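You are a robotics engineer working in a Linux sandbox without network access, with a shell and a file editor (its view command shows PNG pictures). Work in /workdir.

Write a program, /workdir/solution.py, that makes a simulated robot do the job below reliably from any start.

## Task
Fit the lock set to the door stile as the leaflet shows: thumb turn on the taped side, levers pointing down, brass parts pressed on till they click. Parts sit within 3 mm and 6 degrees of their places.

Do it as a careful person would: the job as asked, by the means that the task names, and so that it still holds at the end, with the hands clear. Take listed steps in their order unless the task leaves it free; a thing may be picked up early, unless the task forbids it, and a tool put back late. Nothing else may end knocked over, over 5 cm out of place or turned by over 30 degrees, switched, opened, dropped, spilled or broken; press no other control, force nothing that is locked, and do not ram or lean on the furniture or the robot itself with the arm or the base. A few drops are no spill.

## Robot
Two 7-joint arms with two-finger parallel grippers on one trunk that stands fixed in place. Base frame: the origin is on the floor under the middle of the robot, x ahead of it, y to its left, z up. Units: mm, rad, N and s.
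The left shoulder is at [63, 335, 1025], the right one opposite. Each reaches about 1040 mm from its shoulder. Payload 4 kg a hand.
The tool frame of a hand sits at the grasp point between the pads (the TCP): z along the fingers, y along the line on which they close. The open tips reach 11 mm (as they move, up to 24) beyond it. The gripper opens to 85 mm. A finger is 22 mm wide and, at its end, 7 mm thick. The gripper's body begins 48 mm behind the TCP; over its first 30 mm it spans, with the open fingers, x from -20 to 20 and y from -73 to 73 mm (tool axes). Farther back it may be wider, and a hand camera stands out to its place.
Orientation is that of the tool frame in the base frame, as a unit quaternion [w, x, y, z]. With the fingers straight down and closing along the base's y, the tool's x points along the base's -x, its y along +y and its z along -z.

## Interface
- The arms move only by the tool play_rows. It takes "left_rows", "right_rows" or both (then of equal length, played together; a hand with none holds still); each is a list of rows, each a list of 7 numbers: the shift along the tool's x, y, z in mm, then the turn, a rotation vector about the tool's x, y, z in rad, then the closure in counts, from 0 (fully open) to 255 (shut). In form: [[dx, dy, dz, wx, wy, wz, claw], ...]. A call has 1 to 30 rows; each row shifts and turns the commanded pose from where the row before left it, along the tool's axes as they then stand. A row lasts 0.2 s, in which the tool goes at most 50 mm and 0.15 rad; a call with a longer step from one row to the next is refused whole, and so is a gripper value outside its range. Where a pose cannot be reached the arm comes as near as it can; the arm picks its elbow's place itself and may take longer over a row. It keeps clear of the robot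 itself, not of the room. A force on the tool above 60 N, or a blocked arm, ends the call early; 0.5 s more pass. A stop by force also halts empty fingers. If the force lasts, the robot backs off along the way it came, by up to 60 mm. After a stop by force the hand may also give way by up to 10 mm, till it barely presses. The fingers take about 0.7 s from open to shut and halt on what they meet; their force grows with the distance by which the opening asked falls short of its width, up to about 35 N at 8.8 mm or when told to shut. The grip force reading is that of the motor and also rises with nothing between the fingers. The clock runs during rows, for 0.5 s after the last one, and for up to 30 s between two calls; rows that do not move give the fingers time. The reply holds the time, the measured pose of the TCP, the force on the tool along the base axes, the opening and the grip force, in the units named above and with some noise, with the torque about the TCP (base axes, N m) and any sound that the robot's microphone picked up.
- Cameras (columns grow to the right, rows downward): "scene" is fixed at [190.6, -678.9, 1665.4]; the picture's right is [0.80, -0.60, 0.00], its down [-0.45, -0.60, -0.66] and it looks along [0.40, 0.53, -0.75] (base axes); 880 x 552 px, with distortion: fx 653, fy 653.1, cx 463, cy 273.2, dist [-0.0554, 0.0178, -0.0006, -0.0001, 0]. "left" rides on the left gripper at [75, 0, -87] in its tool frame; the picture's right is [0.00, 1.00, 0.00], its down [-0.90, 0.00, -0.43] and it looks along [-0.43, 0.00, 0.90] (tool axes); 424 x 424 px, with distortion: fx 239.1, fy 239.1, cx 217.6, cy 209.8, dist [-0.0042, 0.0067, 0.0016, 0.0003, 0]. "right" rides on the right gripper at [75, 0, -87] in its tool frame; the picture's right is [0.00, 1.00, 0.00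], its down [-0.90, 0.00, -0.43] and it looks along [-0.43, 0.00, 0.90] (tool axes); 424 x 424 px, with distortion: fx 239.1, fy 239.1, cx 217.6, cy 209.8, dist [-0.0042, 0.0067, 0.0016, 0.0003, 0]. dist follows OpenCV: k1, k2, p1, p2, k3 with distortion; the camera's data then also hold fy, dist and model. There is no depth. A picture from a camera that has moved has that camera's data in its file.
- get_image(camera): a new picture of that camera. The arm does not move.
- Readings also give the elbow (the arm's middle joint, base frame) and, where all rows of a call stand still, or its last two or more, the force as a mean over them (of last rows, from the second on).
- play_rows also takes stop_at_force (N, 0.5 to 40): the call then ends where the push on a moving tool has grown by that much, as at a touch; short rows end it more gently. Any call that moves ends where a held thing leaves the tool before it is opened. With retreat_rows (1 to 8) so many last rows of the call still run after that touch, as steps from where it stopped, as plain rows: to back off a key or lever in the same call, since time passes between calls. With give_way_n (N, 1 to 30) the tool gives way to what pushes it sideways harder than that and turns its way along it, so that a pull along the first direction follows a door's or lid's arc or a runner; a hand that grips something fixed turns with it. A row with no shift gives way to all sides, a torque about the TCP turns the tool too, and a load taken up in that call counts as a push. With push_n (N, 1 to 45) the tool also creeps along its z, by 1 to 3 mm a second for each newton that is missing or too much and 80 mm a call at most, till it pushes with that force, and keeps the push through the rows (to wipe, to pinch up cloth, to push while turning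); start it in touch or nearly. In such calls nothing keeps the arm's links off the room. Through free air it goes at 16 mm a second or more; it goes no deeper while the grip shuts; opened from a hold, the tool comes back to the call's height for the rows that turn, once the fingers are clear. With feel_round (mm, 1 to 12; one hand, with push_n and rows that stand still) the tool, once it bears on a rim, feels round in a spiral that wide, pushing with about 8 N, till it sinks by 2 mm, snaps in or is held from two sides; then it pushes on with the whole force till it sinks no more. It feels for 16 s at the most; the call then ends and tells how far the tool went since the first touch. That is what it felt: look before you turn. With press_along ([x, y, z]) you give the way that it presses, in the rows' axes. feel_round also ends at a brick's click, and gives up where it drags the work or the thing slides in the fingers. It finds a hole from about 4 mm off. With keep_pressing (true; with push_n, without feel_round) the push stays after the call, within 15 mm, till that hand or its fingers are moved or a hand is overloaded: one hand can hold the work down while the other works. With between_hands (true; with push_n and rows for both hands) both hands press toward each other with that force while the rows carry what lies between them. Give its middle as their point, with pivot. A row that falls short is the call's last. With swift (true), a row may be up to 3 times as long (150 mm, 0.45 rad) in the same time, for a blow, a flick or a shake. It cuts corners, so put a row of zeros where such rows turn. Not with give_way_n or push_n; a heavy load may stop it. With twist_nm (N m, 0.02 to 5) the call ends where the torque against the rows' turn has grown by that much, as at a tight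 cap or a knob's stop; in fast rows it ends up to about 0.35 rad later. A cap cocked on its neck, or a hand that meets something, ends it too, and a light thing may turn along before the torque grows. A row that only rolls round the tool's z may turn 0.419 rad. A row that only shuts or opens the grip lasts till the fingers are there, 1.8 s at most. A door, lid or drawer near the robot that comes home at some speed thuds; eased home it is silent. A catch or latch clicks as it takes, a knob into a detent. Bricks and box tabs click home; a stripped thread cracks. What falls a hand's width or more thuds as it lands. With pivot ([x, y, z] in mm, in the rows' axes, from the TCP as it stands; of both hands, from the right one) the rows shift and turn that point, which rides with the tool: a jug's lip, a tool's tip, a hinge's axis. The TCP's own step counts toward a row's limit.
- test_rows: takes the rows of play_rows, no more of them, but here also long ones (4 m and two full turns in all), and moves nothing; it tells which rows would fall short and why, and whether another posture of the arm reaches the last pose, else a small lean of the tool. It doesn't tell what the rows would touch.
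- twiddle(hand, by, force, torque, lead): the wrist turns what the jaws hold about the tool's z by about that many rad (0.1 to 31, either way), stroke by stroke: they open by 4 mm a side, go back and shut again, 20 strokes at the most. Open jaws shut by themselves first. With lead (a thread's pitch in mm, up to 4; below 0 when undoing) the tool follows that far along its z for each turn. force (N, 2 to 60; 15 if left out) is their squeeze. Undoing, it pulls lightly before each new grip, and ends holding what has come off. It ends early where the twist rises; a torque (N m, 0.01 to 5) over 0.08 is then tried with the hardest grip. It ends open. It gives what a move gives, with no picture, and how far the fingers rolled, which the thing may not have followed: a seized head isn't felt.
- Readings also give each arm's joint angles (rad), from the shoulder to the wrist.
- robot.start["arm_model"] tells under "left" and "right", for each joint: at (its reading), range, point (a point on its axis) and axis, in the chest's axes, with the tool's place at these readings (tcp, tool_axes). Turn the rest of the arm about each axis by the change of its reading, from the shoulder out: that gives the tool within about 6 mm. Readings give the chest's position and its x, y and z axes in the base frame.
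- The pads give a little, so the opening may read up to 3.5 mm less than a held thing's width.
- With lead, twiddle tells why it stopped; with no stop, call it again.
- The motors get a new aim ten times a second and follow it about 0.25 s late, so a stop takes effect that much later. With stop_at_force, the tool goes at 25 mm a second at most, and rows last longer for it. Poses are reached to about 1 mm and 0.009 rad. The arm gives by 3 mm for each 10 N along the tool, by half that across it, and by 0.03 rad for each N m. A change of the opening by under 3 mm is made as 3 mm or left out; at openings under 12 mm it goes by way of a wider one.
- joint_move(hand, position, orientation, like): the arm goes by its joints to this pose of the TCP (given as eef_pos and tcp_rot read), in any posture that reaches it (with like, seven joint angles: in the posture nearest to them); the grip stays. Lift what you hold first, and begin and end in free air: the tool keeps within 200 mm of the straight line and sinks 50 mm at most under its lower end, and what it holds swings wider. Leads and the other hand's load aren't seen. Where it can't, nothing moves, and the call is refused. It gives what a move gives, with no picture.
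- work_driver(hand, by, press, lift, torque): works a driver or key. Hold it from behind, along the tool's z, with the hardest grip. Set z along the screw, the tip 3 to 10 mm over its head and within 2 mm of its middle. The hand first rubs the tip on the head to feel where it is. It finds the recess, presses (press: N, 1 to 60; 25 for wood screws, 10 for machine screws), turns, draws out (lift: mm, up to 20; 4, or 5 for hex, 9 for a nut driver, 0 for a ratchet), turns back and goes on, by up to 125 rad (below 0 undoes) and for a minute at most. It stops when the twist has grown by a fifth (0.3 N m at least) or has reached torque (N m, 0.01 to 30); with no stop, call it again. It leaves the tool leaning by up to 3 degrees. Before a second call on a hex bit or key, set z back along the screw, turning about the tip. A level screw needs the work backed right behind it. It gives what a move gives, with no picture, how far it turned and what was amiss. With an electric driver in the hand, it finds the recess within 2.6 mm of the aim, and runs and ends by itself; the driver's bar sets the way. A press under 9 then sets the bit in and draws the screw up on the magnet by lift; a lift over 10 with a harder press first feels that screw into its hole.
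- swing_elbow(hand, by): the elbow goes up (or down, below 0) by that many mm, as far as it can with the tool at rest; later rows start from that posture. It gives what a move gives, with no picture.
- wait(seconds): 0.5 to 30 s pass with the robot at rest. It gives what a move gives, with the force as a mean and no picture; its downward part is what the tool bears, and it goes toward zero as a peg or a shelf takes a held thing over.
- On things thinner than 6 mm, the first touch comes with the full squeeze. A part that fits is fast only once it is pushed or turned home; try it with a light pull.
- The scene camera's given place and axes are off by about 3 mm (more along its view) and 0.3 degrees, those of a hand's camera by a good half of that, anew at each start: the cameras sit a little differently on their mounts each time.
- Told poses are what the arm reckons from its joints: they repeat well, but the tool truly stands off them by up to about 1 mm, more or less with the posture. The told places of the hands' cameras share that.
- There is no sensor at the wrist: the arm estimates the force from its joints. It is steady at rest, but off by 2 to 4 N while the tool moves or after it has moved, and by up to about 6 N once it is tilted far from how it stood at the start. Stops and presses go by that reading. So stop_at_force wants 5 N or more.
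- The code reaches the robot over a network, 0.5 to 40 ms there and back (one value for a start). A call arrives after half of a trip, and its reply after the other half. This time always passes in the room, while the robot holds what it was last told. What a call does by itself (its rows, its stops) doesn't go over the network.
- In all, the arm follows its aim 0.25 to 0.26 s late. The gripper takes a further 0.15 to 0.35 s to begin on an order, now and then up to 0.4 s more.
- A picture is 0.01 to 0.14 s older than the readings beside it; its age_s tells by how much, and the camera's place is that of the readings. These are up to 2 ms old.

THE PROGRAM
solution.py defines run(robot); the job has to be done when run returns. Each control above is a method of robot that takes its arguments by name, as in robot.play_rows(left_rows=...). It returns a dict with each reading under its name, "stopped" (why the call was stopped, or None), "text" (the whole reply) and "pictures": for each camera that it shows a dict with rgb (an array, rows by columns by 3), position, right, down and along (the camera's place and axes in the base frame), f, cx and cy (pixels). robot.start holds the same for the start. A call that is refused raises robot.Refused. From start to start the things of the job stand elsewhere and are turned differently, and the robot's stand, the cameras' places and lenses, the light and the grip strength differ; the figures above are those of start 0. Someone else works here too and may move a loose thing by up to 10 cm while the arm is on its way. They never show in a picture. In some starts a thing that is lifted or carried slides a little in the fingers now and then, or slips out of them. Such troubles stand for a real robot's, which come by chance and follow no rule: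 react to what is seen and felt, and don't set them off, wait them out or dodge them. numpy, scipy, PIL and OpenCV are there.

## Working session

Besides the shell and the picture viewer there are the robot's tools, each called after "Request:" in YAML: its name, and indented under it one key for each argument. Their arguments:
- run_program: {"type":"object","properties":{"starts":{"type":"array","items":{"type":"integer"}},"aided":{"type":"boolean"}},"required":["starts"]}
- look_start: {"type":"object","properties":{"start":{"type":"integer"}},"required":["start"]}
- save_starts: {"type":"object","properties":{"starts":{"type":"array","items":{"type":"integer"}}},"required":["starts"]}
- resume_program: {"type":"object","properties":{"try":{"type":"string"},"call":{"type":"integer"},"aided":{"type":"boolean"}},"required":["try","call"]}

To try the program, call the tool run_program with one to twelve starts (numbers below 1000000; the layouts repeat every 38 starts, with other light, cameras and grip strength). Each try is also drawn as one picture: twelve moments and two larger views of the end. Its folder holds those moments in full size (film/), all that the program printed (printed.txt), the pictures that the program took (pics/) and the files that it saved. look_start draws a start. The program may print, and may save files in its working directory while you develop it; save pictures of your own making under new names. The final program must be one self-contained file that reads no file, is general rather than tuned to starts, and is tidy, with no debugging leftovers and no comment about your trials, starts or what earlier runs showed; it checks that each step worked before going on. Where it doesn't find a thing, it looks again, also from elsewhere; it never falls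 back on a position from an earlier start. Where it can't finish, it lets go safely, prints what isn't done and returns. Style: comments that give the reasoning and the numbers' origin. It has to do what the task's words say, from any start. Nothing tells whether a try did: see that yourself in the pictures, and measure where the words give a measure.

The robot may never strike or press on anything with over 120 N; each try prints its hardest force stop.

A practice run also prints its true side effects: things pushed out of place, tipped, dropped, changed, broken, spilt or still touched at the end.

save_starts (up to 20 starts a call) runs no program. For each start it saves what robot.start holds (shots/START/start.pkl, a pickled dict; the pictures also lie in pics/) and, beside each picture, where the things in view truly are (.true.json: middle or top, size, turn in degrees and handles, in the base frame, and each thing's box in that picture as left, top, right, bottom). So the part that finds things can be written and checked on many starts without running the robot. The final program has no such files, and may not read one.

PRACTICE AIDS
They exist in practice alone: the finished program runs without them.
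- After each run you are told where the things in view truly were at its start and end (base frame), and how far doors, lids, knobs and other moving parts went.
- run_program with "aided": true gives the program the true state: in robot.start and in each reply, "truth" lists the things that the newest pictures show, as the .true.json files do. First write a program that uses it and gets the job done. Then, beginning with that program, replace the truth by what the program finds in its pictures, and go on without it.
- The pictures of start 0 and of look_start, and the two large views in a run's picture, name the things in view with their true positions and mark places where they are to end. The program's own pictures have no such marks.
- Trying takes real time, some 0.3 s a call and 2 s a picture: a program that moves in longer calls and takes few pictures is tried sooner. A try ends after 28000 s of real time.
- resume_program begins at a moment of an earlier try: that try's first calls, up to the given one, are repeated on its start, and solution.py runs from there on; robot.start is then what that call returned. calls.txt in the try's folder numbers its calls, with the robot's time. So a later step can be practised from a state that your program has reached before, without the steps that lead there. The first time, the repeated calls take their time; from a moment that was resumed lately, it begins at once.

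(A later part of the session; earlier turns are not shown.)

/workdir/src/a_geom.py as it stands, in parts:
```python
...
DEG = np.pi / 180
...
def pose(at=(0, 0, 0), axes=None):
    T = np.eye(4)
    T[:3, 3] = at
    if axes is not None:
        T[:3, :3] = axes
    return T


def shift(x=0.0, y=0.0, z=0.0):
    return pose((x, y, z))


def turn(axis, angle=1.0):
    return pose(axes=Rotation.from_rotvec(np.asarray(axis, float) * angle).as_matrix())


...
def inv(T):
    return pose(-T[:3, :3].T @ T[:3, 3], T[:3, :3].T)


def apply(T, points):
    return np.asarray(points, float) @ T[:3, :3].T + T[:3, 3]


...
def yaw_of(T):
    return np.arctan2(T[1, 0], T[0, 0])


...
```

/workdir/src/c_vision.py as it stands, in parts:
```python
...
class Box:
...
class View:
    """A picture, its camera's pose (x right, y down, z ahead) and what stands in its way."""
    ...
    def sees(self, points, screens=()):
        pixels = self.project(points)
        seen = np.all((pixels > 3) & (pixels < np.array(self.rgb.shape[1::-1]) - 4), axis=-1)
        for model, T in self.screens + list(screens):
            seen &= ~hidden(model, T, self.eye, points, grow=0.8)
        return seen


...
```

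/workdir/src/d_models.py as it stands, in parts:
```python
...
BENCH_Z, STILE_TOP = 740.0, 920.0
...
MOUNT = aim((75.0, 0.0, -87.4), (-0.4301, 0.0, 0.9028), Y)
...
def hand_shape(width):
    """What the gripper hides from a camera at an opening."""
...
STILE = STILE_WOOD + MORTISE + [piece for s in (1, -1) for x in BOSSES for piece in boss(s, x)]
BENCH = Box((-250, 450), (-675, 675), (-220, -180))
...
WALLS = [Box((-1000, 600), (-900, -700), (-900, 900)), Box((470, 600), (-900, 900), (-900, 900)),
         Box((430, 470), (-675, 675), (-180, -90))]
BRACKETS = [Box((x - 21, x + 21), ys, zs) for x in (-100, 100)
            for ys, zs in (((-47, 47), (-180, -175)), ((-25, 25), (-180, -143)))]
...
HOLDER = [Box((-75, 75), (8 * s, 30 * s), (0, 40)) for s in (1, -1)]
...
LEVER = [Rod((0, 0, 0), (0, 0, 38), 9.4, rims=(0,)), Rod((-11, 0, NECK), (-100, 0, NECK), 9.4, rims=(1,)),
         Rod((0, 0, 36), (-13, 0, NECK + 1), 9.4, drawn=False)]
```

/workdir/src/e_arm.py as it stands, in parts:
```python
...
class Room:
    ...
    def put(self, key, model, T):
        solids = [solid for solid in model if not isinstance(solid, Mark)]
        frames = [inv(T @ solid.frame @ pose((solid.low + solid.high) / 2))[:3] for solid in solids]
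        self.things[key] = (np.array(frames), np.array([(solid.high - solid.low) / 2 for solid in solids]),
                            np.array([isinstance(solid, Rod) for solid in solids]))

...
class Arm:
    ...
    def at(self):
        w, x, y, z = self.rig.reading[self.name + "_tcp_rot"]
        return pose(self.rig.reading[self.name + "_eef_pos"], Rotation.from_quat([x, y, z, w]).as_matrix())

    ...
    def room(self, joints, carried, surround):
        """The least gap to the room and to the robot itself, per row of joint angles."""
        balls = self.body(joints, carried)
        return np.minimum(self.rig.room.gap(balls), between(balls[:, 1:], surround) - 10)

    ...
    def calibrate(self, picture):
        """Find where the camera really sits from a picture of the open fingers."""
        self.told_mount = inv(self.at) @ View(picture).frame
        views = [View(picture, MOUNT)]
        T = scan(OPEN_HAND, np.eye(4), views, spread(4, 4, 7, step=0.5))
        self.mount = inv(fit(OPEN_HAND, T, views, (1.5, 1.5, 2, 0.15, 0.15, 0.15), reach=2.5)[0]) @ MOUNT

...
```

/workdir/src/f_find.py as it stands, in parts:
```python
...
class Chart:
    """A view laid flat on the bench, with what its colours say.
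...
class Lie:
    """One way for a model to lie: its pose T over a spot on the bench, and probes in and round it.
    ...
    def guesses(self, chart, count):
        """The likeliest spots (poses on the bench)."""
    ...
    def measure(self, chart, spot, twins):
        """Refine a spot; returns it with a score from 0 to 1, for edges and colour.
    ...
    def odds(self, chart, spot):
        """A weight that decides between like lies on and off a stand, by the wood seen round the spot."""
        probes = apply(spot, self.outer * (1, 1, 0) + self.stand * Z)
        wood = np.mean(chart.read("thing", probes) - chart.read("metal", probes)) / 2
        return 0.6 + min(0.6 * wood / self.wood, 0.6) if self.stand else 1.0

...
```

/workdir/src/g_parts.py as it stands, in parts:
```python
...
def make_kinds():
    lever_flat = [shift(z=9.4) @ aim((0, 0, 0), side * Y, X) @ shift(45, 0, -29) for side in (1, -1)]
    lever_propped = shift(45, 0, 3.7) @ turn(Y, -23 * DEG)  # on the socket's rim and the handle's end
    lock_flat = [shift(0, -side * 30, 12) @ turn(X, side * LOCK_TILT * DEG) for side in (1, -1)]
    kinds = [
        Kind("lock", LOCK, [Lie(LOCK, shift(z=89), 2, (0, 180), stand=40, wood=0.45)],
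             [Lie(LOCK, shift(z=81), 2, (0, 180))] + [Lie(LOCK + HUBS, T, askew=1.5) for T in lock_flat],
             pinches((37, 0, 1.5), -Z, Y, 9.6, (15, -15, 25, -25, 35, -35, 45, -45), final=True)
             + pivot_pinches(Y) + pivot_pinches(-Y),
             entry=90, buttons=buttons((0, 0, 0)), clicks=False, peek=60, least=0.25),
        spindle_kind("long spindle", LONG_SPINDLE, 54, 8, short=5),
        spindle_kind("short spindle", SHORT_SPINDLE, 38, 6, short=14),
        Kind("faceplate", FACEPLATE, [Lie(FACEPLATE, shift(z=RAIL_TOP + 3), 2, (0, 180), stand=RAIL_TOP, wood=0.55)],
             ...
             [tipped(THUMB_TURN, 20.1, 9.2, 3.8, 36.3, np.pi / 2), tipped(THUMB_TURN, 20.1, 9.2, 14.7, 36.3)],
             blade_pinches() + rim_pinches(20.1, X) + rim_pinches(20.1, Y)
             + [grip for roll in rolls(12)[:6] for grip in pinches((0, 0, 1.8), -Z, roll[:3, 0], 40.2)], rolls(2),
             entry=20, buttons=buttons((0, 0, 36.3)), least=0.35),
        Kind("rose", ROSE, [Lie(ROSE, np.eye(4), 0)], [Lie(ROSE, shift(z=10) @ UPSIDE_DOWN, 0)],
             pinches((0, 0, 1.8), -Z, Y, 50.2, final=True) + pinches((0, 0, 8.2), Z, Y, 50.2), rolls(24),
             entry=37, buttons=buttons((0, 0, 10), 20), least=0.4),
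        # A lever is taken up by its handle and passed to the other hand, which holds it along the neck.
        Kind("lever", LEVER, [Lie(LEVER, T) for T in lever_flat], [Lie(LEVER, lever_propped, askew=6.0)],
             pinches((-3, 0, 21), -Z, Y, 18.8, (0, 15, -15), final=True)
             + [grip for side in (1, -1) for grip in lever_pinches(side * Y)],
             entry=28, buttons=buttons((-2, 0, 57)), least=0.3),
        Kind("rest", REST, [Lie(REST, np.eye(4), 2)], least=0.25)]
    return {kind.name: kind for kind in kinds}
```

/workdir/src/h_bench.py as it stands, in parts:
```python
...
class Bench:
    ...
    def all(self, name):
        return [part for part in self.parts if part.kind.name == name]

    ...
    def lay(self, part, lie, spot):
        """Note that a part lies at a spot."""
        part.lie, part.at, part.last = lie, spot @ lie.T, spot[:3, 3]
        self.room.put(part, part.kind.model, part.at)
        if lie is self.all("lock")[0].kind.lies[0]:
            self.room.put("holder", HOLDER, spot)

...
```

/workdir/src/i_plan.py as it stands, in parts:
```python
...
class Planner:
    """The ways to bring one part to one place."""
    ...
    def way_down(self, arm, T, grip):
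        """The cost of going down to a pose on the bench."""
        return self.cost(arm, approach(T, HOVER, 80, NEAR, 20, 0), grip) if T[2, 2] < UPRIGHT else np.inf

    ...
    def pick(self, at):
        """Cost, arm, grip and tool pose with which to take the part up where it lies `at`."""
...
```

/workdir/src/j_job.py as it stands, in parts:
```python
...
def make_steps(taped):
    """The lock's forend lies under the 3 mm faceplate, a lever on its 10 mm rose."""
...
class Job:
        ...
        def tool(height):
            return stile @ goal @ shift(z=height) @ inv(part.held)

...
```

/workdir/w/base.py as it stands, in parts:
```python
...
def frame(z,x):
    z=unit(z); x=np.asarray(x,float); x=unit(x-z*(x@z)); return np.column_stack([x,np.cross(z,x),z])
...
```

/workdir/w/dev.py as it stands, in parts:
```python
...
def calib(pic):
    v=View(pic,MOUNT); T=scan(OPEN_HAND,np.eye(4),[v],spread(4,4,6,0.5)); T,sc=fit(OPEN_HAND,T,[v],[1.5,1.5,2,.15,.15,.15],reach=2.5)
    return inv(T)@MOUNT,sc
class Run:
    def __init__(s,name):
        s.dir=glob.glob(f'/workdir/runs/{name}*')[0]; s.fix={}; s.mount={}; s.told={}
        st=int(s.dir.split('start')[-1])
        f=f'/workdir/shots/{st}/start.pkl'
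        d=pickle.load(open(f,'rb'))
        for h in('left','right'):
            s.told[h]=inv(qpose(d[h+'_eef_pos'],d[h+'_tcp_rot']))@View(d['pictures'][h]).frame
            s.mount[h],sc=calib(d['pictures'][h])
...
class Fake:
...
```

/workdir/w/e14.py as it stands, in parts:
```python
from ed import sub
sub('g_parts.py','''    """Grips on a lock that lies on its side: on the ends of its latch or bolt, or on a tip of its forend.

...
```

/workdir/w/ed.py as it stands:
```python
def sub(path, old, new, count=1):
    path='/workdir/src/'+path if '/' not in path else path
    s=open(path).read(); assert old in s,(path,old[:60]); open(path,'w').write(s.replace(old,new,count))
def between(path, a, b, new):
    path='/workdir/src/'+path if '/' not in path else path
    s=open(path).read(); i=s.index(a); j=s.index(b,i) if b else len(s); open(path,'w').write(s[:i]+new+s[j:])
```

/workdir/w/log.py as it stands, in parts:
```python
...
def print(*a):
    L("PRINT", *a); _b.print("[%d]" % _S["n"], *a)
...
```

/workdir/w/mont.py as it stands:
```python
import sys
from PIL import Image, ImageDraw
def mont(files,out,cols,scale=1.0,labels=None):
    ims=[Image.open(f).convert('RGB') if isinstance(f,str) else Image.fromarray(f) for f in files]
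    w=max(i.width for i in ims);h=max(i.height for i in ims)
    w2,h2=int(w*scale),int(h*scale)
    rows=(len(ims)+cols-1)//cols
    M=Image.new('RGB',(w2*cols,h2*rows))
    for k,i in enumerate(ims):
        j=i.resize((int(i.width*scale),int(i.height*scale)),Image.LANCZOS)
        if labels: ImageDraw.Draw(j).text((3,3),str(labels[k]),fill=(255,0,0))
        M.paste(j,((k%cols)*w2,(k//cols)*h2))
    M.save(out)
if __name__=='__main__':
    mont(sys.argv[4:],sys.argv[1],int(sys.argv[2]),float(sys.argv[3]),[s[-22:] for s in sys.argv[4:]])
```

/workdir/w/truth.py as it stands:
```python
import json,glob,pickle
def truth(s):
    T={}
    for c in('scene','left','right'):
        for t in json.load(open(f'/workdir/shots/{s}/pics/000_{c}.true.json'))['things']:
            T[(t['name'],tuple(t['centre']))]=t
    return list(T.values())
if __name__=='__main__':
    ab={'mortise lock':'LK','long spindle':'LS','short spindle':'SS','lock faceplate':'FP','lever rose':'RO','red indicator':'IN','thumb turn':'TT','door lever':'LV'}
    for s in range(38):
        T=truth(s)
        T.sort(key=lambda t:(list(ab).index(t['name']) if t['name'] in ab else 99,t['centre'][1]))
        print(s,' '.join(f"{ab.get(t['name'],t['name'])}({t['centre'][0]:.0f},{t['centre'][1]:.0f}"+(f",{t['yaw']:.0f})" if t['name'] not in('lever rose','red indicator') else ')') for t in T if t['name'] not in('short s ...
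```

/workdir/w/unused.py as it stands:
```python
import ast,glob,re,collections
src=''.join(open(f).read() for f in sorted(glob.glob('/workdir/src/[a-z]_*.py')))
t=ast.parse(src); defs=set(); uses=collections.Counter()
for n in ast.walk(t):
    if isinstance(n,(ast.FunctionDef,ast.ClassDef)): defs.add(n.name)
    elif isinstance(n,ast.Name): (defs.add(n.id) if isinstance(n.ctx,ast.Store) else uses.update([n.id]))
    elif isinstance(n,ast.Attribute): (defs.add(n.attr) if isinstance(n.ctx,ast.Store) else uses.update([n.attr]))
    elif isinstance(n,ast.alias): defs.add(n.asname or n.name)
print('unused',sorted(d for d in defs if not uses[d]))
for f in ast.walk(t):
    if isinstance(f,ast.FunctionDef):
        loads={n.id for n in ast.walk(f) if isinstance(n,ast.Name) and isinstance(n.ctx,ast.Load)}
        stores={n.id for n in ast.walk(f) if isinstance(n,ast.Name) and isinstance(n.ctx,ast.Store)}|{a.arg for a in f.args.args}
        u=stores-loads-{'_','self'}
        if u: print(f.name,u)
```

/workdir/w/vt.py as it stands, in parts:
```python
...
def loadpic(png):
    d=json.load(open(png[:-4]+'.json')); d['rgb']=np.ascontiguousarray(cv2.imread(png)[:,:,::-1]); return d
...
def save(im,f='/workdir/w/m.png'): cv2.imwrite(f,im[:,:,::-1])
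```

```bash
cd /workdir/w; cat > t628.py <<'E'
from dev import *
from PIL import Image
d='/workdir/runs/067_start628'
kinds=make_kinds(); S=pose((570,-50,920)); k=kinds['lever']
mount={h:calib(loadpic(f'{d}/pics/000_{h}.png'))[0] for h in('left','right')}
new=[Lie(LEVER,shift(z=40)@l.T,stand=40,wood=0.4,askew=3.0) for l in k.lies]
ims=[]
fs=sorted(glob.glob(d+'/pics/*_left.png'),key=lambda f:int(os.path.basename(f).split('_')[0]))[-22:]
for f in fs:
    pic=loadpic(f); tool=View(pic).frame@inv(MOUNT); v=View(pic,tool@mount['left'],[(hand_shape(85),tool)])
    if not v.sees(np.array([[462,273,789.]]))[0]: continue
    ch=Chart(v,S,[(STILE+BRACKETS,S)]); o=os.path.basename(f)[:4]+str(np.round(v.eye))
    for i,lie in enumerate(k.lies+k.falls[:1]+new):
        r=[lie.measure(ch,g,lie.twins) for g in lie.guesses(ch,4)]
        if r:
            sp,sc=max(r,key=lambda x:x[1]); o+=f' | {i} {sc:.2f}x{lie.odds(ch,sp):.2f} {np.round(sp[:2,3])} {yaw_of(sp)/DEG:.0f}'
    print(o,flush=True); ims.append(np.asarray(pic['rgb']))
    if len(ims)==6: break
while len(ims)<6: ims.append(ims[0])
Image.fromarray(np.vstack([np.hstack(ims[:3]),np.hstack(ims[3:6])]).astype(np.uint8)).save('/tmp/m.png')
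E
OMP_NUM_THREADS=1 timeout 100 python t628.py
```

```text
800_[ 513.  171. 1160.] | 0 0.31x1.00 [819. -46.] 86 | 1 0.21x1.00 [819. -47.] -94 | 2 0.26x1.00 [772. -55.] -116 | 3 0.22x0.64 [753. -29.] -94 | 4 0.32x1.20 [465. 273.] 18
803_[ 634.   51. 1124.] | 0 0.22x1.00 [520. 354.] -162 | 1 0.22x1.00 [539. 289.] 19 | 2 0.24x1.00 [523. 248.] 8 | 3 0.18x1.20 [478. 237.] 18 | 4 0.26x1.20 [470. 263.] 20
806_[ 452.  311. 1124.] | 0 0.13x1.00 [470. 228.] 18 | 1 0.24x1.00 [456. 267.] 22 | 2 0.26x1.00 [461. 246.] -165 | 3 0.20x0.94 [475. 238.] 19 | 4 0.51x1.19 [463. 274.] 19
812_[ 582.  512. 1124.] | 0 0.24x1.00 [532. 302.] 20 | 1 0.24x1.00 [445. 242.] 16 | 2 0.26x1.00 [553. 280.] 33 | 3 0.17x0.99 [476. 243.] 23 | 4 0.42x1.20 [464. 275.] 19
819_[ 642.  473. 1124.] | 0 0.15x1.00 [817. -38.] 86 | 1 0.16x1.00 [442. 208.] -165 | 2 0.28x1.00 [553. 279.] 27 | 3 0.17x0.75 [760. -82.] -89 | 4 0.43x1.20 [463. 275.] 19
848_[ 580.  315. 1160.] | 0 0.22x1.00 [460. 227.] 18 | 1 0.31x1.00 [450. 264.] 18 | 2 0.40x1.00 [442. 244.] -164 | 3 0.18x0.89 [476. 236.] 15 | 4 0.33x1.20 [467. 273.] 15
```

View /tmp/m.png

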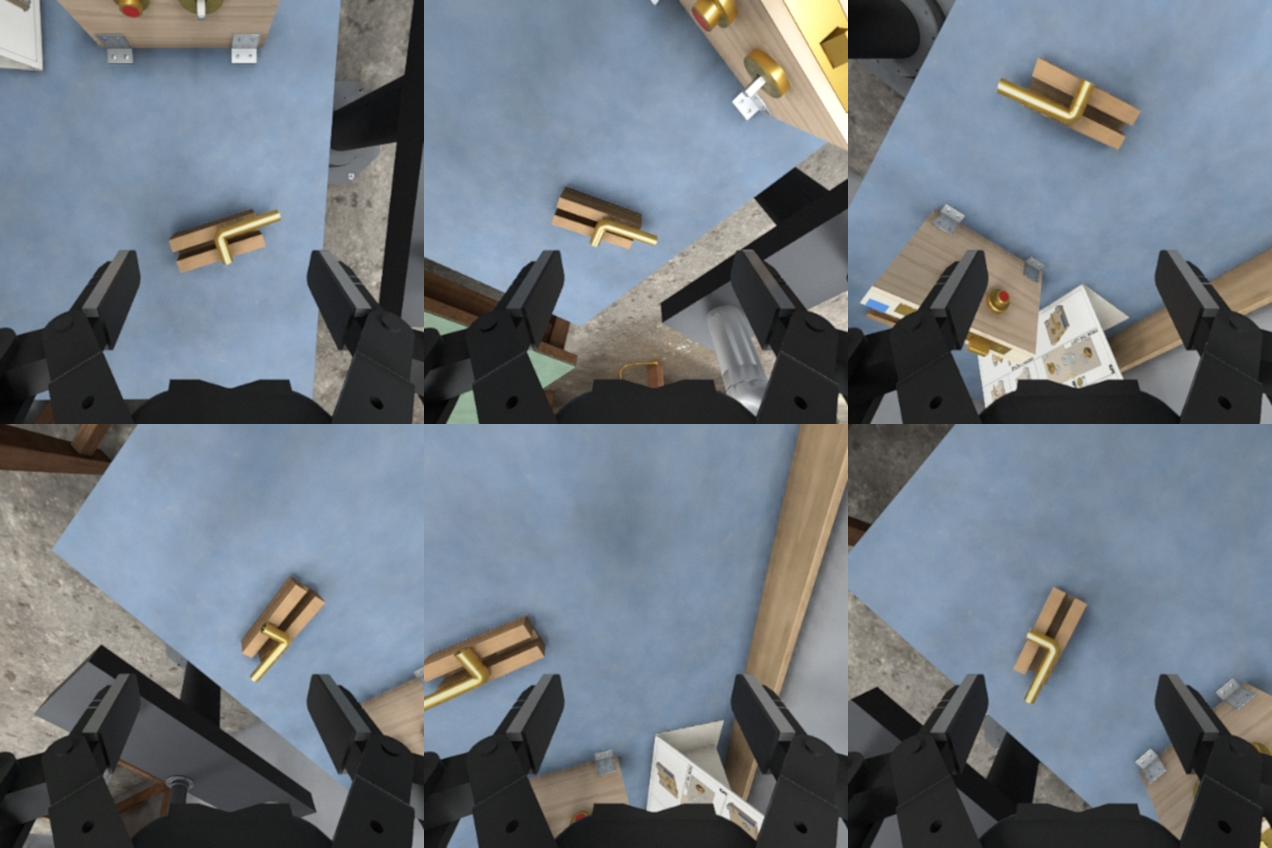

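```bash
cd /workdir/w; cat > e17.py <<'E'
from ed import sub
sub('g_parts.py','''    lever_propped = shift(45, 0, 3.7) @ turn(Y, -23 * DEG)  # on the socket's rim and the handle's end
''','''    lever_propped = shift(45, 0, 3.7) @ turn(Y, -23 * DEG)  # on the socket's rim and the handle's end
    lever_on_holder = [Lie(LEVER, shift(z=40) @ T, stand=40, wood=0.4) for T in lever_flat]
''')
sub('g_parts.py','''[Lie(LEVER, lever_propped, askew=6.0)],''','''[Lie(LEVER, lever_propped, askew=6.0)] + lever_on_holder,''')
E
python e17.py; ./build.sh; sed -n 26,48p ../src/i_plan.py
cat > t628b.py <<'E'
from dev import *
job=Job(Fake(20)); b=job.bench; S=b.stile=pose((570,-50,920)); b.taped=-1
for arm in job.rig.arms: arm.calibrate(job.rig.reading['pictures'][arm.name])
b.room.put("bench", [Box((-2000, 2000), (-2000, 2000), (0, BENCH_Z))], np.eye(4)); b.room.put("fixed", STILE + BRACKETS + WALLS, S)
b.room.top = apply(S, (BENCH.low + BENCH.high) / 2)[:2], (BENCH.high - BENCH.low)[:2] / 2
b.room.put('holder',HOLDER,pose((516,281,740))@turn(Z,22*DEG))
part=b.all('lever')[0]; part.disturbed=True; k=part.kind
b.lay(part,k.falls[2],pose((463,274,740))@turn(Z,19*DEG))
pl=Planner(b,part,make_steps(-1)[-1].place); r=pl.pick(part.at)
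print(r and (r[0],r[1].name,k.grips.index(r[2]),r[3][:3,3]))
for i,g in enumerate(k.grips[3:],3):
    T=part.at@g.reach
    if T[2,2]<-.5: print(i,[round(pl.way_down(a,T,g),1) for a in job.rig.arms],T[:3,3])
E
cat > t628c.py <<'E'
from dev import *
k=make_kinds()['lever']
for st,S,ps in ((629,(570,-50),((412,85),(507,-254))),(631,(570,-100),((418,118),(448,-333))),(635,(570,0),((459,150),(578,-255))),(625,(520,-100),((365,54),(393,-320))),(632,(620,-50),((576,208),(492,-269)))):
  d=f'/workdir/runs/067_start{st}'; S=pose((*S,920))
  for f,p in zip(('004_left','008_right'),ps):
    g=sorted(glob.glob(d+'/pics/0[01]*_'+f.split('_')[1]+'.png'))[1]
    v=View(loadpic(g)); ch=Chart(v,S,[(STILE+BRACKETS,S)]); o=f'{st}'
    for lies in (k.lies,k.falls[1:]):
        r=[(sc*lie.odds(ch,sp),sc,np.linalg.norm(sp[:2,3]-p)) for lie in lies for sp,sc in (lie.measure(ch,g,lie.twins) for g in lie.guesses(ch,4))]
        o+=' | '+str(np.round(max(r),2) if r else None)
    print(o,flush=True)
E
(OMP_NUM_THREADS=1 timeout 100 python t628b.py > /tmp/a.txt 2>&1 & OMP_NUM_THREADS=1 timeout 100 python t628c.py > /tmp/b.txt 2>&1; wait); cat /tmp/a.txt /tmp/b.txt
```

```text
def works_on(arm, frame):
    """Each arm keeps to its own face of the stile; the top is open to both."""
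    return arm.side * frame[1, 2] > -0.5


class Planner:
    """The ways to bring one part to one place."""

    def __init__(self, bench, part, place):
        self.bench, self.room, self.arms = bench, bench.room, bench.rig.arms
        self.part, self.kind, self.place = part, part.kind, place
        self.finals, self.meetings = {}, {}
        for arm, grip in itertools.product(self.arms, self.kind.grips):
            way = grip.final and self.way_in(arm, grip)
            if way:
                self.finals[arm, grip] = way[0] + grip.cost
        if not self.finals:
            raise Trouble("no hand can get at its place")

    def cost(self, arm, route, grip):
        tightness = self.room.tightness(route[::-1], (grip.width + LEEWAY, grip.width), self.part)
        return tightness + arm.effort(route) if np.isfinite(tightness) else np.inf

(np.float64(7.054164121104355), 'right', 85, array([451.51, 249.74, 808.63]))
78 [np.float64(0.0), np.float64(inf)] [455.07 250.96 806.27]
79 [np.float64(0.0), np.float64(inf)] [455.07 250.96 806.27]
80 [np.float64(0.0), np.float64(14.0)] [453.35 250.37 808.03]
81 [np.float64(0.0), np.float64(14.0)] [453.35 250.37 808.03]
82 [np.float64(0.0), np.float64(inf)] [456.78 251.55 808.03]
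83 [np.float64(0.0), np.float64(inf)] [456.78 251.55 808.03]
84 [np.float64(0.8), np.float64(1.1)] [451.51 249.74 808.63]
85 [np.float64(0.8), np.float64(0.5)] [451.51 249.74 808.63]
86 [np.float64(0.0), np.float64(inf)] [458.63 252.19 808.63]
87 [np.float64(0.0), np.float64(inf)] [458.63 252.19 808.63]
88 [np.float64(2.4), np.float64(0.4)] [448.45 248.68 808.26]
89 [np.float64(2.4), np.float64(0.4)] [448.45 248.68 808.26]
90 [np.float64(0.3), np.float64(inf)] [461.68 253.24 808.26]
91 [np.float64(0.4), np.float64(inf)] [461.68 253.24 808.26]
92 [np.float64(inf), np.float64(0.4)] [444.12 247.19 806.91]
93 [np.float64(inf), np.float64(0.4)] [444.12 247.19 806.91]
94 [np.float64(inf), np.float64(inf)] [466.01 254.73 806.91]
95 [np.float64(inf), np.float64(inf)] [466.01 254.73 806.91]
96 [np.float64(0.0), np.float64(inf)] [502.62 297.16 806.27]
97 [np.float64(0.0), np.float64(inf)] [502.62 297.16 806.27]
98 [np.float64(0.0), np.float64(inf)] [503.21 295.45 808.03]
99 [np.float64(0.0), np.float64(inf)] [503.21 295.45 808.03]
100 [np.float64(0.0), np.float64(inf)] [502.03 298.87 808.03]
101 [np.float64(0.0), np.float64(inf)] [502.03 298.87 808.03]
102 [np.float64(0.0), np.float64(0.5)] [503.85 293.6  808.63]
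103 [np.float64(0.0), np.float64(0.5)] [503.85 293.6  808.63]
104 [np.float64(0.0), np.float64(inf)] [501.39 300.72 808.63]
105 [np.float64(0.0), np.float64(inf)] [501.39 300.72 808.63]
106 [np.float64(0.0), np.float64(0.4)] [504.9  290.54 808.26]
107 [np.float64(0.0), np.float64(0.4)] [504.9  290.54 808.26]
108 [np.float64(0.0), np.float64(inf)] [500.34 303.78 808.26]
109 [np.float64(0.0), np.float64(inf)] [500.34 303.78 808.26]
110 [np.float64(0.2), np.float64(0.5)] [506.39 286.21 806.91]
111 [np.float64(0.2), np.float64(0.5)] [506.39 286.21 806.91]
112 [np.float64(0.0), np.float64(inf)] [498.85 308.11 806.91]
113 [np.float64(0.0), np.float64(inf)] [498.85 308.11 806.91]
114 [np.float64(0.0), np.float64(0.4)] [447.3  242.82 810.14]
115 [np.float64(0.0), np.float64(0.4)] [447.3  242.82 810.14]
116 [np.float64(0.0), np.float64(0.4)] [445.72 241.83 811.84]
117 [np.float64(0.0), np.float64(0.4)] [445.72 241.83 811.84]
118 [np.float64(0.0), np.float64(inf)] [449.15 243.01 811.84]
119 [np.float64(0.0), np.float64(inf)] [449.15 243.01 811.84]
120 [np.float64(0.0), np.float64(0.3)] [443.92 241.05 812.43]
121 [np.float64(0.0), np.float64(0.3)] [443.92 241.05 812.43]
122 [np.float64(0.0), np.float64(inf)] [451.05 243.5  812.43]
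123 [np.float64(0.0), np.float64(inf)] [451.05 243.5  812.43]
124 [np.float64(0.6), np.float64(0.3)] [440.84 240.09 812.06]
125 [np.float64(0.6), np.float64(0.3)] [440.84 240.09 812.06]
126 [np.float64(1.6), np.float64(inf)] [454.07 244.64 812.06]
127 [np.float64(1.6), np.float64(inf)] [454.07 244.64 812.06]
128 [np.float64(1.8), np.float64(0.3)] [436.4  238.9  810.76]
129 [np.float64(1.6), np.float64(0.3)] [436.4  238.9  810.76]
130 [np.float64(inf), np.float64(inf)] [458.29 246.44 810.76]
131 [np.float64(inf), np.float64(inf)] [458.29 246.44 810.76]
132 [np.float64(0.0), np.float64(inf)] [443.93 252.6  810.14]
133 [np.float64(0.0), np.float64(inf)] [443.93 252.6  810.14]
134 [np.float64(0.7), np.float64(inf)] [442.08 252.41 811.84]
135 [np.float64(0.7), np.float64(inf)] [442.08 252.41 811.84]
136 [np.float64(0.0), np.float64(inf)] [445.51 253.59 811.84]
137 [np.float64(0.0), np.float64(inf)] [445.51 253.59 811.84]
138 [np.float64(inf), np.float64(inf)] [440.18 251.91 812.43]
139 [np.float64(inf), np.float64(inf)] [440.18 251.91 812.43]
140 [np.float64(0.0), np.float64(inf)] [447.31 254.36 812.43]
141 [np.float64(0.0), np.float64(inf)] [447.31 254.36 812.43]
142 [np.float64(inf), np.float64(2.4)] [437.16 250.77 812.06]
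143 [np.float64(inf), np.float64(2.4)] [437.16 250.77 812.06]
144 [np.float64(0.0), np.float64(inf)] [450.39 255.33 812.06]
145 [np.float64(0.1), np.float64(inf)] [450.39 255.33 812.06]
146 [np.float64(inf), np.float64(29.6)] [432.93 248.97 810.76]
147 [np.float64(inf), np.float64(29.7)] [432.93 248.97 810.76]
148 [np.float64(1.7), np.float64(inf)] [454.83 256.51 810.76]
149 [np.float64(2.0), np.float64(inf)] [454.83 256.51 810.76]
629 | [0.69 0.69 2.32] | [ 0.24  0.38 21.17]
629 | [0.43 0.43 1.33] | [  0.22   0.22 211.29]
631 | [0.66 0.66 1.87] | [ 0.19  0.31 19.8 ]
631 | [0.47 0.47 7.66] | [  0.27   0.24 217.68]
635 | [0.62 0.62 2.15] | [  0.2    0.18 270.55]
635 | [  0.46   0.46 421.  ] | [  0.22   0.19 196.08]
625 | [0.4  0.4  4.96] | [  0.24   0.21 325.05]
625 | [0.51 0.51 5.19] | [  0.26   0.21 199.81]
632 | [0.68 0.68 2.5 ] | [  0.24   0.2  131.95]
632 | [0.69 0.69 3.52] | [  0.3    0.26 219.52]
```

```bash
cd /workdir/w; python unused.py | head -1; awk 'length>128' ../solution.py | wc -l; diff solution_067.py ../solution.py; cd ..; python -c "import solution; solution.make_kinds(); print('ok')"; cp solution.py w/solution_068.py
```

```text
unused ['_', '__init__', 'run']
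0
1114c1114,1116
<     brass and under -0.15 for red.  The maps hold 1 for yes, -1 for no and 0 where the bench isn't seen.
---
>     brass and under -0.15 for red.  Metal that glares is cut off at white, which under a warm light
>     has the bench's own tint; it is told by its brightness.
>     The maps hold 1 for yes, -1 for no and 0 where the bench isn't seen.
1125c1127,1128
<         tint = tints(view.colours(view.project(points)))
---
>         rgb = view.colours(view.project(points))
>         tint = tints(rgb)
1130c1133
<         thing = ramp(warmth, 0.32 * steel, 0.7 * steel)
---
>         thing = np.maximum(ramp(warmth, 0.32 * steel, 0.7 * steel), ramp(rgb.min(-1), 215, 235))
1478a1482
>     lever_on_holder = [Lie(LEVER, shift(z=40) @ T, stand=40, wood=0.4) for T in lever_flat]
1507c1511
<         Kind("lever", LEVER, [Lie(LEVER, T) for T in lever_flat], [Lie(LEVER, lever_propped, askew=6.0)],
---
>         Kind("lever", LEVER, [Lie(LEVER, T) for T in lever_flat], [Lie(LEVER, lever_propped, askew=6.0)] + lever_on_holder,
ok
```

Request:
run_program:
  starts: [625,628,636,637,638,639,640,641,642,643,644,645]
  aided: false

```text
start 625: the program ran to its end; ended at 1182 s after 748 calls; force stops 0; side effects: none; picture: runs/068_start625/film.png
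truly, at the start (base frame, mm): mortise lock middle [653.0, 257.0, 799.0], turned -105.0 degrees; long spindle middle [441.0, -503.0, 764.0], turned -55.0 degrees; short spindle middle [392.0, -537.0, 763.0], turned -55.0 degrees; lock faceplate middle [490.0, -469.0, 761.0], turned 35.0 degrees; lever rose middle [717.0, 11.0, 745.0], turned -166.0 degrees; lever rose middle [645.0, -338.0, 745.0], turned -175.0 degrees; red indicator middle [591.0, 89.0, 750.0], turned 169.0 degrees; thumb turn middle [548.0, -259.0, 758.0], turned -125.0 degrees; door lever middle [365.0, 54.0, 749.0], turned 148.0 degrees; door lever middle [393.0, -320.0, 749.0], turned 169.0 degrees; lock holder middle [653.0, 257.0, 760.0], turned -105.0 degrees
truly, at the end (base frame, mm): mortise lock middle [520.0, -100.0, 887.0], turned -90.0 degrees; lock faceplate middle [520.0, -100.0, 919.0], turned -90.0 degrees; lever rose middle [481.0, -73.0, 863.0], turned 0.0 degrees; lever rose middle [481.0, -127.0, 863.0], turned 0.0 degrees; red indicator middle [559.0, -67.0, 863.0], turned 0.0 degrees; thumb turn middle [559.0, -141.0, 863.0], turned 10.0 degrees; door lever middle [481.0, -39.0, 818.0], turned -178.0 degrees; door lever middle [482.0, -161.0, 818.0], turned 0.0 degrees; parts rest middle [445.0, -500.0, 750.0], turned -55.0 degrees
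The lock set is fitted.

start 628: the program ran to its end; ended at 1159 s after 722 calls; force stops 0; side effects: none; picture: runs/068_start628/film.png
truly, at the start (base frame, mm): mortise lock middle [516.0, 281.0, 799.0], turned -68.0 degrees; long spindle middle [539.0, -384.0, 764.0], turned -90.0 degrees; short spindle middle [479.0, -384.0, 763.0], turned -90.0 degrees; lock faceplate middle [599.0, -384.0, 761.0], turned 0.0 degrees; lever rose middle [616.0, -149.0, 745.0], turned -65.0 degrees; lever rose middle [603.0, 33.0, 745.0], turned -45.0 degrees; red indicator middle [691.0, 46.0, 750.0], turned -52.0 degrees; thumb turn middle [495.0, -506.0, 758.0], turned 144.0 degrees; door lever middle [437.0, 100.0, 749.0], turned 149.0 degrees; door lever middle [479.0, -221.0, 749.0], turned -145.0 degrees; lock holder middle [516.0, 281.0, 760.0], turned -68.0 degrees
truly, at the end (base frame, mm): mortise lock middle [570.0, -50.0, 887.0], turned -90.0 degrees; long spindle middle [531.0, -50.0, 863.0], turned 90.0 degrees; lock faceplate middle [570.0, -50.0, 919.0], turned -90.0 degrees; lever rose middle [531.0, -77.0, 863.0], turned -180.0 degrees; lever rose middle [531.0, -23.0, 863.0], turned 180.0 degrees; red indicator middle [609.0, -17.0, 863.0], turned -180.0 degrees; thumb turn middle [609.0, -91.0, 863.0], turned -2.0 degrees; door lever middle [531.0, 11.0, 818.0], turned -176.0 degrees; door lever middle [531.0, -111.0, 818.0], turned 178.0 degrees; lock holder middle [516.0, 281.0, 760.0], turned -68.0 degrees; parts rest middle [544.0, -384.0, 750.0], turned -90.0 degrees
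The lock set is fitted.

start 636: the program ran to its end; ended at 1319 s after 745 calls; force stops 0; side effects: none; picture: runs/068_start636/film.png
truly, at the start (base frame, mm): mortise lock middle [501.0, 251.0, 799.0], turned -83.0 degrees; long spindle middle [492.0, -480.0, 764.0], turned -108.0 degrees; short spindle middle [435.0, -462.0, 763.0], turned -108.0 degrees; lock faceplate middle [549.0, -499.0, 761.0], turned -18.0 degrees; lever rose middle [490.0, 121.0, 745.0], turned -110.0 degrees; lever rose middle [681.0, -244.0, 745.0], turned 101.0 degrees; red indicator middle [453.0, -73.0, 750.0], turned 131.0 degrees; thumb turn middle [453.0, -285.0, 758.0], turned 160.0 degrees; door lever middle [644.0, 7.0, 749.0], turned 145.0 degrees; door lever middle [564.0, -254.0, 749.0], turned -169.0 degrees
truly, at the end (base frame, mm): mortise lock middle [620.0, -100.0, 887.0], turned -90.0 degrees; long spindle middle [581.0, -100.0, 863.0], turned 89.0 degrees; lock faceplate middle [620.0, -100.0, 919.0], turned -90.0 degrees; lever rose middle [581.0, -73.0, 863.0], turned -180.0 degrees; lever rose middle [581.0, -127.0, 863.0], turned 0.0 degrees; red indicator middle [659.0, -67.0, 863.0], turned 0.0 degrees; thumb turn middle [659.0, -140.0, 863.0], turned 178.0 degrees; door lever middle [504.0, 218.0, 749.0], turned 25.0 degrees; door lever middle [564.0, -254.0, 749.0], turned -169.0 degrees; parts rest middle [496.0, -482.0, 750.0], turned -108.0 degrees
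left lever: it slipped out of the fingers
left lever: it slipped out of the fingers
left lever: no hand can get at it
left lever: no hand can get at it
left lever: no hand can get at it
left lever: it isn't where it was seen
left lever: it isn't where it was seen
left lever: no hand can get at it
left lever: it isn't where it was seen
left lever: no hand can get at it
Stopped: the left lever couldn't be fitted
Not done: right lever, left lever

start 637: the program ran to its end; ended at 1226 s after 749 calls; force stops 0; side effects: none; picture: runs/068_start637/film.png
truly, at the start (base frame, mm): mortise lock middle [669.0, 472.0, 799.0], turned -120.0 degrees; long spindle middle [495.0, -341.0, 764.0], turned -76.0 degrees; short spindle middle [436.0, -355.0, 763.0], turned -76.0 degrees; lock faceplate middle [553.0, -326.0, 761.0], turned 14.0 degrees; lever rose middle [693.0, 155.0, 745.0], turned -158.0 degrees; lever rose middle [598.0, -50.0, 745.0], turned -170.0 degrees; red indicator middle [610.0, 325.0, 750.0], turned -22.0 degrees; thumb turn middle [526.0, -31.0, 758.0], turned -115.0 degrees; door lever middle [481.0, 192.0, 749.0], turned -158.0 degrees; door lever middle [418.0, -98.0, 749.0], turned 148.0 degrees
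truly, at the end (base frame, mm): mortise lock middle [570.0, 50.0, 887.0], turned -90.0 degrees; lock faceplate middle [570.0, 50.0, 919.0], turned -90.0 degrees; lever rose middle [531.0, 77.0, 863.0], turned 0.0 degrees; lever rose middle [531.0, 23.0, 863.0], turned 0.0 degrees; red indicator middle [609.0, 83.0, 863.0], turned 0.0 degrees; thumb turn middle [609.0, 10.0, 863.0], turned -2.0 degrees; door lever middle [532.0, -10.0, 818.0], turned 0.0 degrees; door lever middle [531.0, 111.0, 818.0], turned -178.0 degrees; parts rest middle [499.0, -339.0, 750.0], turned -76.0 degrees
right lever: no hand can get at it
The lock set is fitted.

start 638: the program ran to its end; ended at 1243 s after 776 calls; force stops 0; side effects: none; picture: runs/068_start638/film.png
truly, at the start (base frame, mm): mortise lock middle [589.0, 365.0, 799.0], turned -128.0 degrees; long spindle middle [429.0, -418.0, 764.0], turned -100.0 degrees; short spindle middle [370.0, -408.0, 763.0], turned -100.0 degrees; lock faceplate middle [488.0, -429.0, 761.0], turned -10.0 degrees; lever rose middle [601.0, 187.0, 745.0], turned -150.0 degrees; lever rose middle [382.0, -120.0, 745.0], turned 123.0 degrees; red indicator middle [451.0, 118.0, 750.0], turned -28.0 degrees; thumb turn middle [538.0, -102.0, 758.0], turned -10.0 degrees; door lever middle [612.0, 77.0, 749.0], turned -172.0 degrees; door lever middle [572.0, -177.0, 749.0], turned 173.0 degrees; parts rest middle [434.0, -419.0, 750.0], turned -100.0 degrees
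truly, at the end (base frame, mm): mortise lock middle [570.0, -50.0, 887.0], turned -90.0 degrees; long spindle middle [531.0, -50.0, 863.0], turned 90.0 degrees; lock faceplate middle [570.0, -50.0, 919.0], turned -90.0 degrees; lever rose middle [531.0, -23.0, 863.0], turned -180.0 degrees; lever rose middle [531.0, -77.0, 863.0], turned 0.0 degrees; red indicator middle [609.0, -17.0, 863.0], turned -180.0 degrees; thumb turn middle [609.0, -90.0, 863.0], turned -5.0 degrees; door lever middle [532.0, 11.0, 818.0], turned 0.0 degrees; door lever middle [531.0, -110.0, 818.0], turned 1.0 degrees; parts rest middle [434.0, -419.0, 750.0], turned -100.0 degrees; lock holder middle [590.0, 365.0, 760.0], turned -128.0 degrees
The lock set is fitted.

start 639: the program ran to its end; ended at 1197 s after 761 calls; force stops 0; side effects: none; picture: runs/068_start639/film.png
truly, at the start (base frame, mm): mortise lock middle [542.0, 406.0, 799.0], turned -82.0 degrees; long spindle middle [554.0, -298.0, 764.0], turned -70.0 degrees; short spindle middle [497.0, -319.0, 763.0], turned -70.0 degrees; lock faceplate middle [610.0, -277.0, 761.0], turned 20.0 degrees; lever rose middle [450.0, 260.0, 745.0], turned -31.0 degrees; lever rose middle [601.0, -51.0, 745.0], turned 16.0 degrees; red indicator middle [766.0, 315.0, 750.0], turned -90.0 degrees; thumb turn middle [401.0, 19.0, 758.0], turned -27.0 degrees; door lever middle [610.0, 220.0, 749.0], turned -148.0 degrees; door lever middle [533.0, -136.0, 749.0], turned 178.0 degrees
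truly, at the end (base frame, mm): mortise lock middle [570.0, 100.0, 887.0], turned -90.0 degrees; lock faceplate middle [570.0, 100.0, 919.0], turned -90.0 degrees; lever rose middle [531.0, 127.0, 863.0], turned 180.0 degrees; lever rose middle [531.0, 73.0, 863.0], turned 0.0 degrees; red indicator middle [609.0, 133.0, 863.0], turned 0.0 degrees; thumb turn middle [609.0, 59.0, 863.0], turned 177.0 degrees; door lever middle [531.0, 161.0, 818.0], turned -179.0 degrees; door lever middle [532.0, 39.0, 818.0], turned 0.0 degrees; lock holder middle [542.0, 406.0, 760.0], turned -82.0 degrees
The lock set is fitted.

start 640: the program ran to its end; ended at 1182 s after 732 calls; force stops 0; side effects: none; picture: runs/068_start640/film.png
truly, at the start (base frame, mm): mortise lock middle [683.0, 410.0, 799.0], turned -69.0 degrees; long spindle middle [614.0, -368.0, 764.0], turned -111.0 degrees; short spindle middle [558.0, -347.0, 763.0], turned -111.0 degrees; lock faceplate middle [670.0, -389.0, 761.0], turned -21.0 degrees; lever rose middle [459.0, 324.0, 745.0], turned 8.0 degrees; lever rose middle [796.0, 188.0, 745.0], turned -81.0 degrees; red indicator middle [572.0, 155.0, 750.0], turned -60.0 degrees; thumb turn middle [758.0, -90.0, 758.0], turned -12.0 degrees; door lever middle [583.0, 255.0, 749.0], turned -179.0 degrees; door lever middle [610.0, -85.0, 749.0], turned 157.0 degrees
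truly, at the end (base frame, mm): mortise lock middle [620.0, 50.0, 887.0], turned -90.0 degrees; long spindle middle [581.0, 51.0, 863.0], turned 90.0 degrees; lock faceplate middle [620.0, 50.0, 919.0], turned -90.0 degrees; lever rose middle [581.0, 77.0, 863.0], turned 0.0 degrees; lever rose middle [581.0, 23.0, 863.0], turned 180.0 degrees; red indicator middle [659.0, 83.0, 863.0], turned 180.0 degrees; thumb turn middle [659.0, 9.0, 863.0], turned 166.0 degrees; door lever middle [580.0, 111.0, 818.0], turned -180.0 degrees; door lever middle [581.0, -11.0, 818.0], turned 1.0 degrees
The lock set is fitted.

start 641: the program ran to its end; ended at 1165 s after 723 calls; force stops 0; side effects: none; picture: runs/068_start641/film.png
truly, at the start (base frame, mm): mortise lock middle [678.0, 201.0, 799.0], turned -68.0 degrees; long spindle middle [528.0, -430.0, 764.0], turned -99.0 degrees; short spindle middle [469.0, -421.0, 763.0], turned -99.0 degrees; lock faceplate middle [588.0, -439.0, 761.0], turned -9.0 degrees; lever rose middle [523.0, 276.0, 745.0], turned -48.0 degrees; lever rose middle [630.0, -272.0, 745.0], turned 95.0 degrees; red indicator middle [631.0, -11.0, 750.0], turned 90.0 degrees; thumb turn middle [430.0, -132.0, 758.0], turned 80.0 degrees; door lever middle [505.0, 136.0, 749.0], turned 177.0 degrees; door lever middle [527.0, -257.0, 749.0], turned 174.0 degrees
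truly, at the end (base frame, mm): mortise lock middle [620.0, -99.0, 887.0], turned -90.0 degrees; long spindle middle [581.0, -99.0, 863.0], turned 90.0 degrees; lock faceplate middle [620.0, -99.0, 919.0], turned -90.0 degrees; lever rose middle [581.0, -73.0, 863.0], turned -180.0 degrees; lever rose middle [581.0, -127.0, 863.0], turned -180.0 degrees; red indicator middle [659.0, -67.0, 863.0], turned 0.0 degrees; thumb turn middle [659.0, -140.0, 863.0], turned 177.0 degrees; door lever middle [581.0, -39.0, 818.0], turned -3.0 degrees; door lever middle [581.0, -160.0, 818.0], turned 7.0 degrees; parts rest middle [533.0, -430.0, 750.0], turned -99.0 degrees
The lock set is fitted.

start 642: the program ran to its end; ended at 1174 s after 728 calls; force stops 0; side effects: none; picture: runs/068_start642/film.png
truly, at the start (base frame, mm): mortise lock middle [640.0, 434.0, 799.0], turned -79.0 degrees; long spindle middle [609.0, -389.0, 764.0], turned -99.0 degrees; short spindle middle [550.0, -380.0, 763.0], turned -99.0 degrees; lock faceplate middle [668.0, -399.0, 761.0], turned -9.0 degrees; lever rose middle [701.0, 249.0, 745.0], turned 78.0 degrees; lever rose middle [401.0, -118.0, 745.0], turned -42.0 degrees; red indicator middle [647.0, 117.0, 750.0], turned 115.0 degrees; thumb turn middle [385.0, -200.0, 758.0], turned 57.0 degrees; door lever middle [520.0, 261.0, 749.0], turned 148.0 degrees; door lever middle [540.0, -161.0, 749.0], turned -178.0 degrees
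truly, at the end (base frame, mm): mortise lock middle [570.0, 0.0, 887.0], turned -90.0 degrees; long spindle middle [531.0, -2.0, 863.0], turned 90.0 degrees; lock faceplate middle [570.0, 0.0, 919.0], turned -90.0 degrees; lever rose middle [531.0, 27.0, 863.0], turned 0.0 degrees; red indicator middle [609.0, 33.0, 863.0], turned 0.0 degrees; door lever middle [530.0, 61.0, 818.0], turned -180.0 degrees; door lever middle [531.0, -61.0, 818.0], turned 1.0 degrees
The lock set is fitted.

start 643: the program ran to its end; ended at 1275 s after 776 calls; force stops 0; side effects: none; picture: runs/068_start643/film.png
truly, at the start (base frame, mm): mortise lock middle [482.0, 303.0, 799.0], turned -117.0 degrees; long spindle middle [669.0, -465.0, 764.0], turned -110.0 degrees; short spindle middle [612.0, -444.0, 763.0], turned -110.0 degrees; lock faceplate middle [725.0, -485.0, 761.0], turned -20.0 degrees; lever rose middle [820.0, -7.0, 745.0], turned 68.0 degrees; lever rose middle [508.0, -417.0, 745.0], turned -7.0 degrees; red indicator middle [583.0, 3.0, 750.0], turned 88.0 degrees; thumb turn middle [597.0, -177.0, 758.0], turned -153.0 degrees; door lever middle [589.0, 139.0, 749.0], turned 154.0 degrees; door lever middle [573.0, -298.0, 749.0], turned -170.0 degrees
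truly, at the end (base frame, mm): mortise lock middle [620.0, -100.0, 887.0], turned -90.0 degrees; long spindle middle [581.0, -101.0, 863.0], turned 90.0 degrees; lock faceplate middle [620.0, -100.0, 919.0], turned -90.0 degrees; lever rose middle [581.0, -73.0, 863.0], turned 0.0 degrees; lever rose middle [581.0, -127.0, 863.0], turned -180.0 degrees; red indicator middle [659.0, -67.0, 863.0], turned 0.0 degrees; thumb turn middle [659.0, -140.0, 863.0], turned -4.0 degrees; door lever middle [582.0, -39.0, 818.0], turned 0.0 degrees; door lever middle [581.0, -160.0, 818.0], turned 1.0 degrees; lock holder middle [482.0, 303.0, 760.0], turned -117.0 degrees
left rose: it slipped out of the fingers
The lock set is fitted.

start 644: the program ran to its end; ended at 1250 s after 786 calls; force stops 0; side effects: none; picture: runs/068_start644/film.png
truly, at the start (base frame, mm): mortise lock middle [592.0, 442.0, 799.0], turned -79.0 degrees; long spindle middle [665.0, -258.0, 764.0], turned -58.0 degrees; short spindle middle [614.0, -290.0, 763.0], turned -58.0 degrees; lock faceplate middle [716.0, -227.0, 761.0], turned 32.0 degrees; lever rose middle [433.0, 103.0, 745.0], turned -156.0 degrees; lever rose middle [598.0, 178.0, 745.0], turned -42.0 degrees; red indicator middle [818.0, 299.0, 750.0], turned -62.0 degrees; thumb turn middle [437.0, -28.0, 758.0], turned 167.0 degrees; door lever middle [467.0, 303.0, 749.0], turned -165.0 degrees; door lever middle [546.0, -57.0, 749.0], turned -149.0 degrees; lock holder middle [592.0, 442.0, 760.0], turned -79.0 degrees
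truly, at the end (base frame, mm): mortise lock middle [620.0, 100.0, 887.0], turned -90.0 degrees; long spindle middle [581.0, 101.0, 863.0], turned 90.0 degrees; lock faceplate middle [620.0, 100.0, 919.0], turned -90.0 degrees; lever rose middle [581.0, 73.0, 863.0], turned -180.0 degrees; lever rose middle [581.0, 127.0, 863.0], turned -180.0 degrees; red indicator middle [659.0, 133.0, 863.0], turned 0.0 degrees; thumb turn middle [659.0, 59.0, 863.0], turned -15.0 degrees; door lever middle [579.0, 161.0, 818.0], turned -180.0 degrees; door lever middle [581.0, 39.0, 818.0], turned 72.0 degrees; lock holder middle [592.0, 442.0, 760.0], turned -79.0 degrees
left rose: it slipped out of the fingers
The lock set is fitted.

start 645: the program ran to its end; ended at 1248 s after 797 calls; force stops 0; side effects: none; picture: runs/068_start645/film.png
truly, at the start (base frame, mm): mortise lock middle [715.0, 244.0, 799.0], turned -74.0 degrees; long spindle middle [632.0, -486.0, 764.0], turned -124.0 degrees; short spindle middle [583.0, -452.0, 763.0], turned -124.0 degrees; lock faceplate middle [682.0, -520.0, 761.0], turned -34.0 degrees; lever rose middle [566.0, -197.0, 745.0], turned -154.0 degrees; lever rose middle [470.0, -337.0, 745.0], turned 51.0 degrees; red indicator middle [538.0, 256.0, 750.0], turned 88.0 degrees; thumb turn middle [425.0, -522.0, 758.0], turned -31.0 degrees; door lever middle [500.0, 126.0, 749.0], turned 165.0 degrees; door lever middle [641.0, -305.0, 749.0], turned 145.0 degrees
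truly, at the end (base frame, mm): mortise lock middle [620.0, -100.0, 887.0], turned -90.0 degrees; lock faceplate middle [620.0, -100.0, 919.0], turned -90.0 degrees; lever rose middle [581.0, -127.0, 863.0], turned -180.0 degrees; thumb turn middle [659.0, -140.0, 863.0], turned -9.0 degrees; door lever middle [581.0, -39.0, 818.0], turned -179.0 degrees; door lever middle [582.0, -160.0, 818.0], turned 1.0 degrees
left lever: it slipped out of the fingers
left lever: it slipped out of the fingers
The lock set is fitted.
```

```bash
cd /workdir; cmp solution.py w/solution_068.py && cmp solution.py runs/068_start645/solution.py && echo unchanged; python -c "
from PIL import Image
import glob,os
W=Image.new('RGB',(424*3,424*3))
for i,s in enumerate((636,642,645)):
    fs=sorted(glob.glob(f'runs/068_start{s}/pics/*.png'),key=lambda f:int(os.path.basename(f).split('_')[0]))
    fs=[f for f in fs if 'scene' not in f]
    pick=fs[-3:] if s!=636 else [f for f in fs if 'left' in f][-9::3]
    for j,f in enumerate(pick): W.paste(Image.open(f).convert('RGB'),(424*j,424*i))
W.save('/tmp/m.png')
W=Image.new('RGB',(1280,1200))
for i,s in enumerate((636,642,645)):
    im=Image.open(f'runs/068_start{s}/film.png'); W.paste(im.crop((0,600,1280,1000)),(0,400*i))
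W.save('/tmp/m2.png')"
```

```text
unchanged
```

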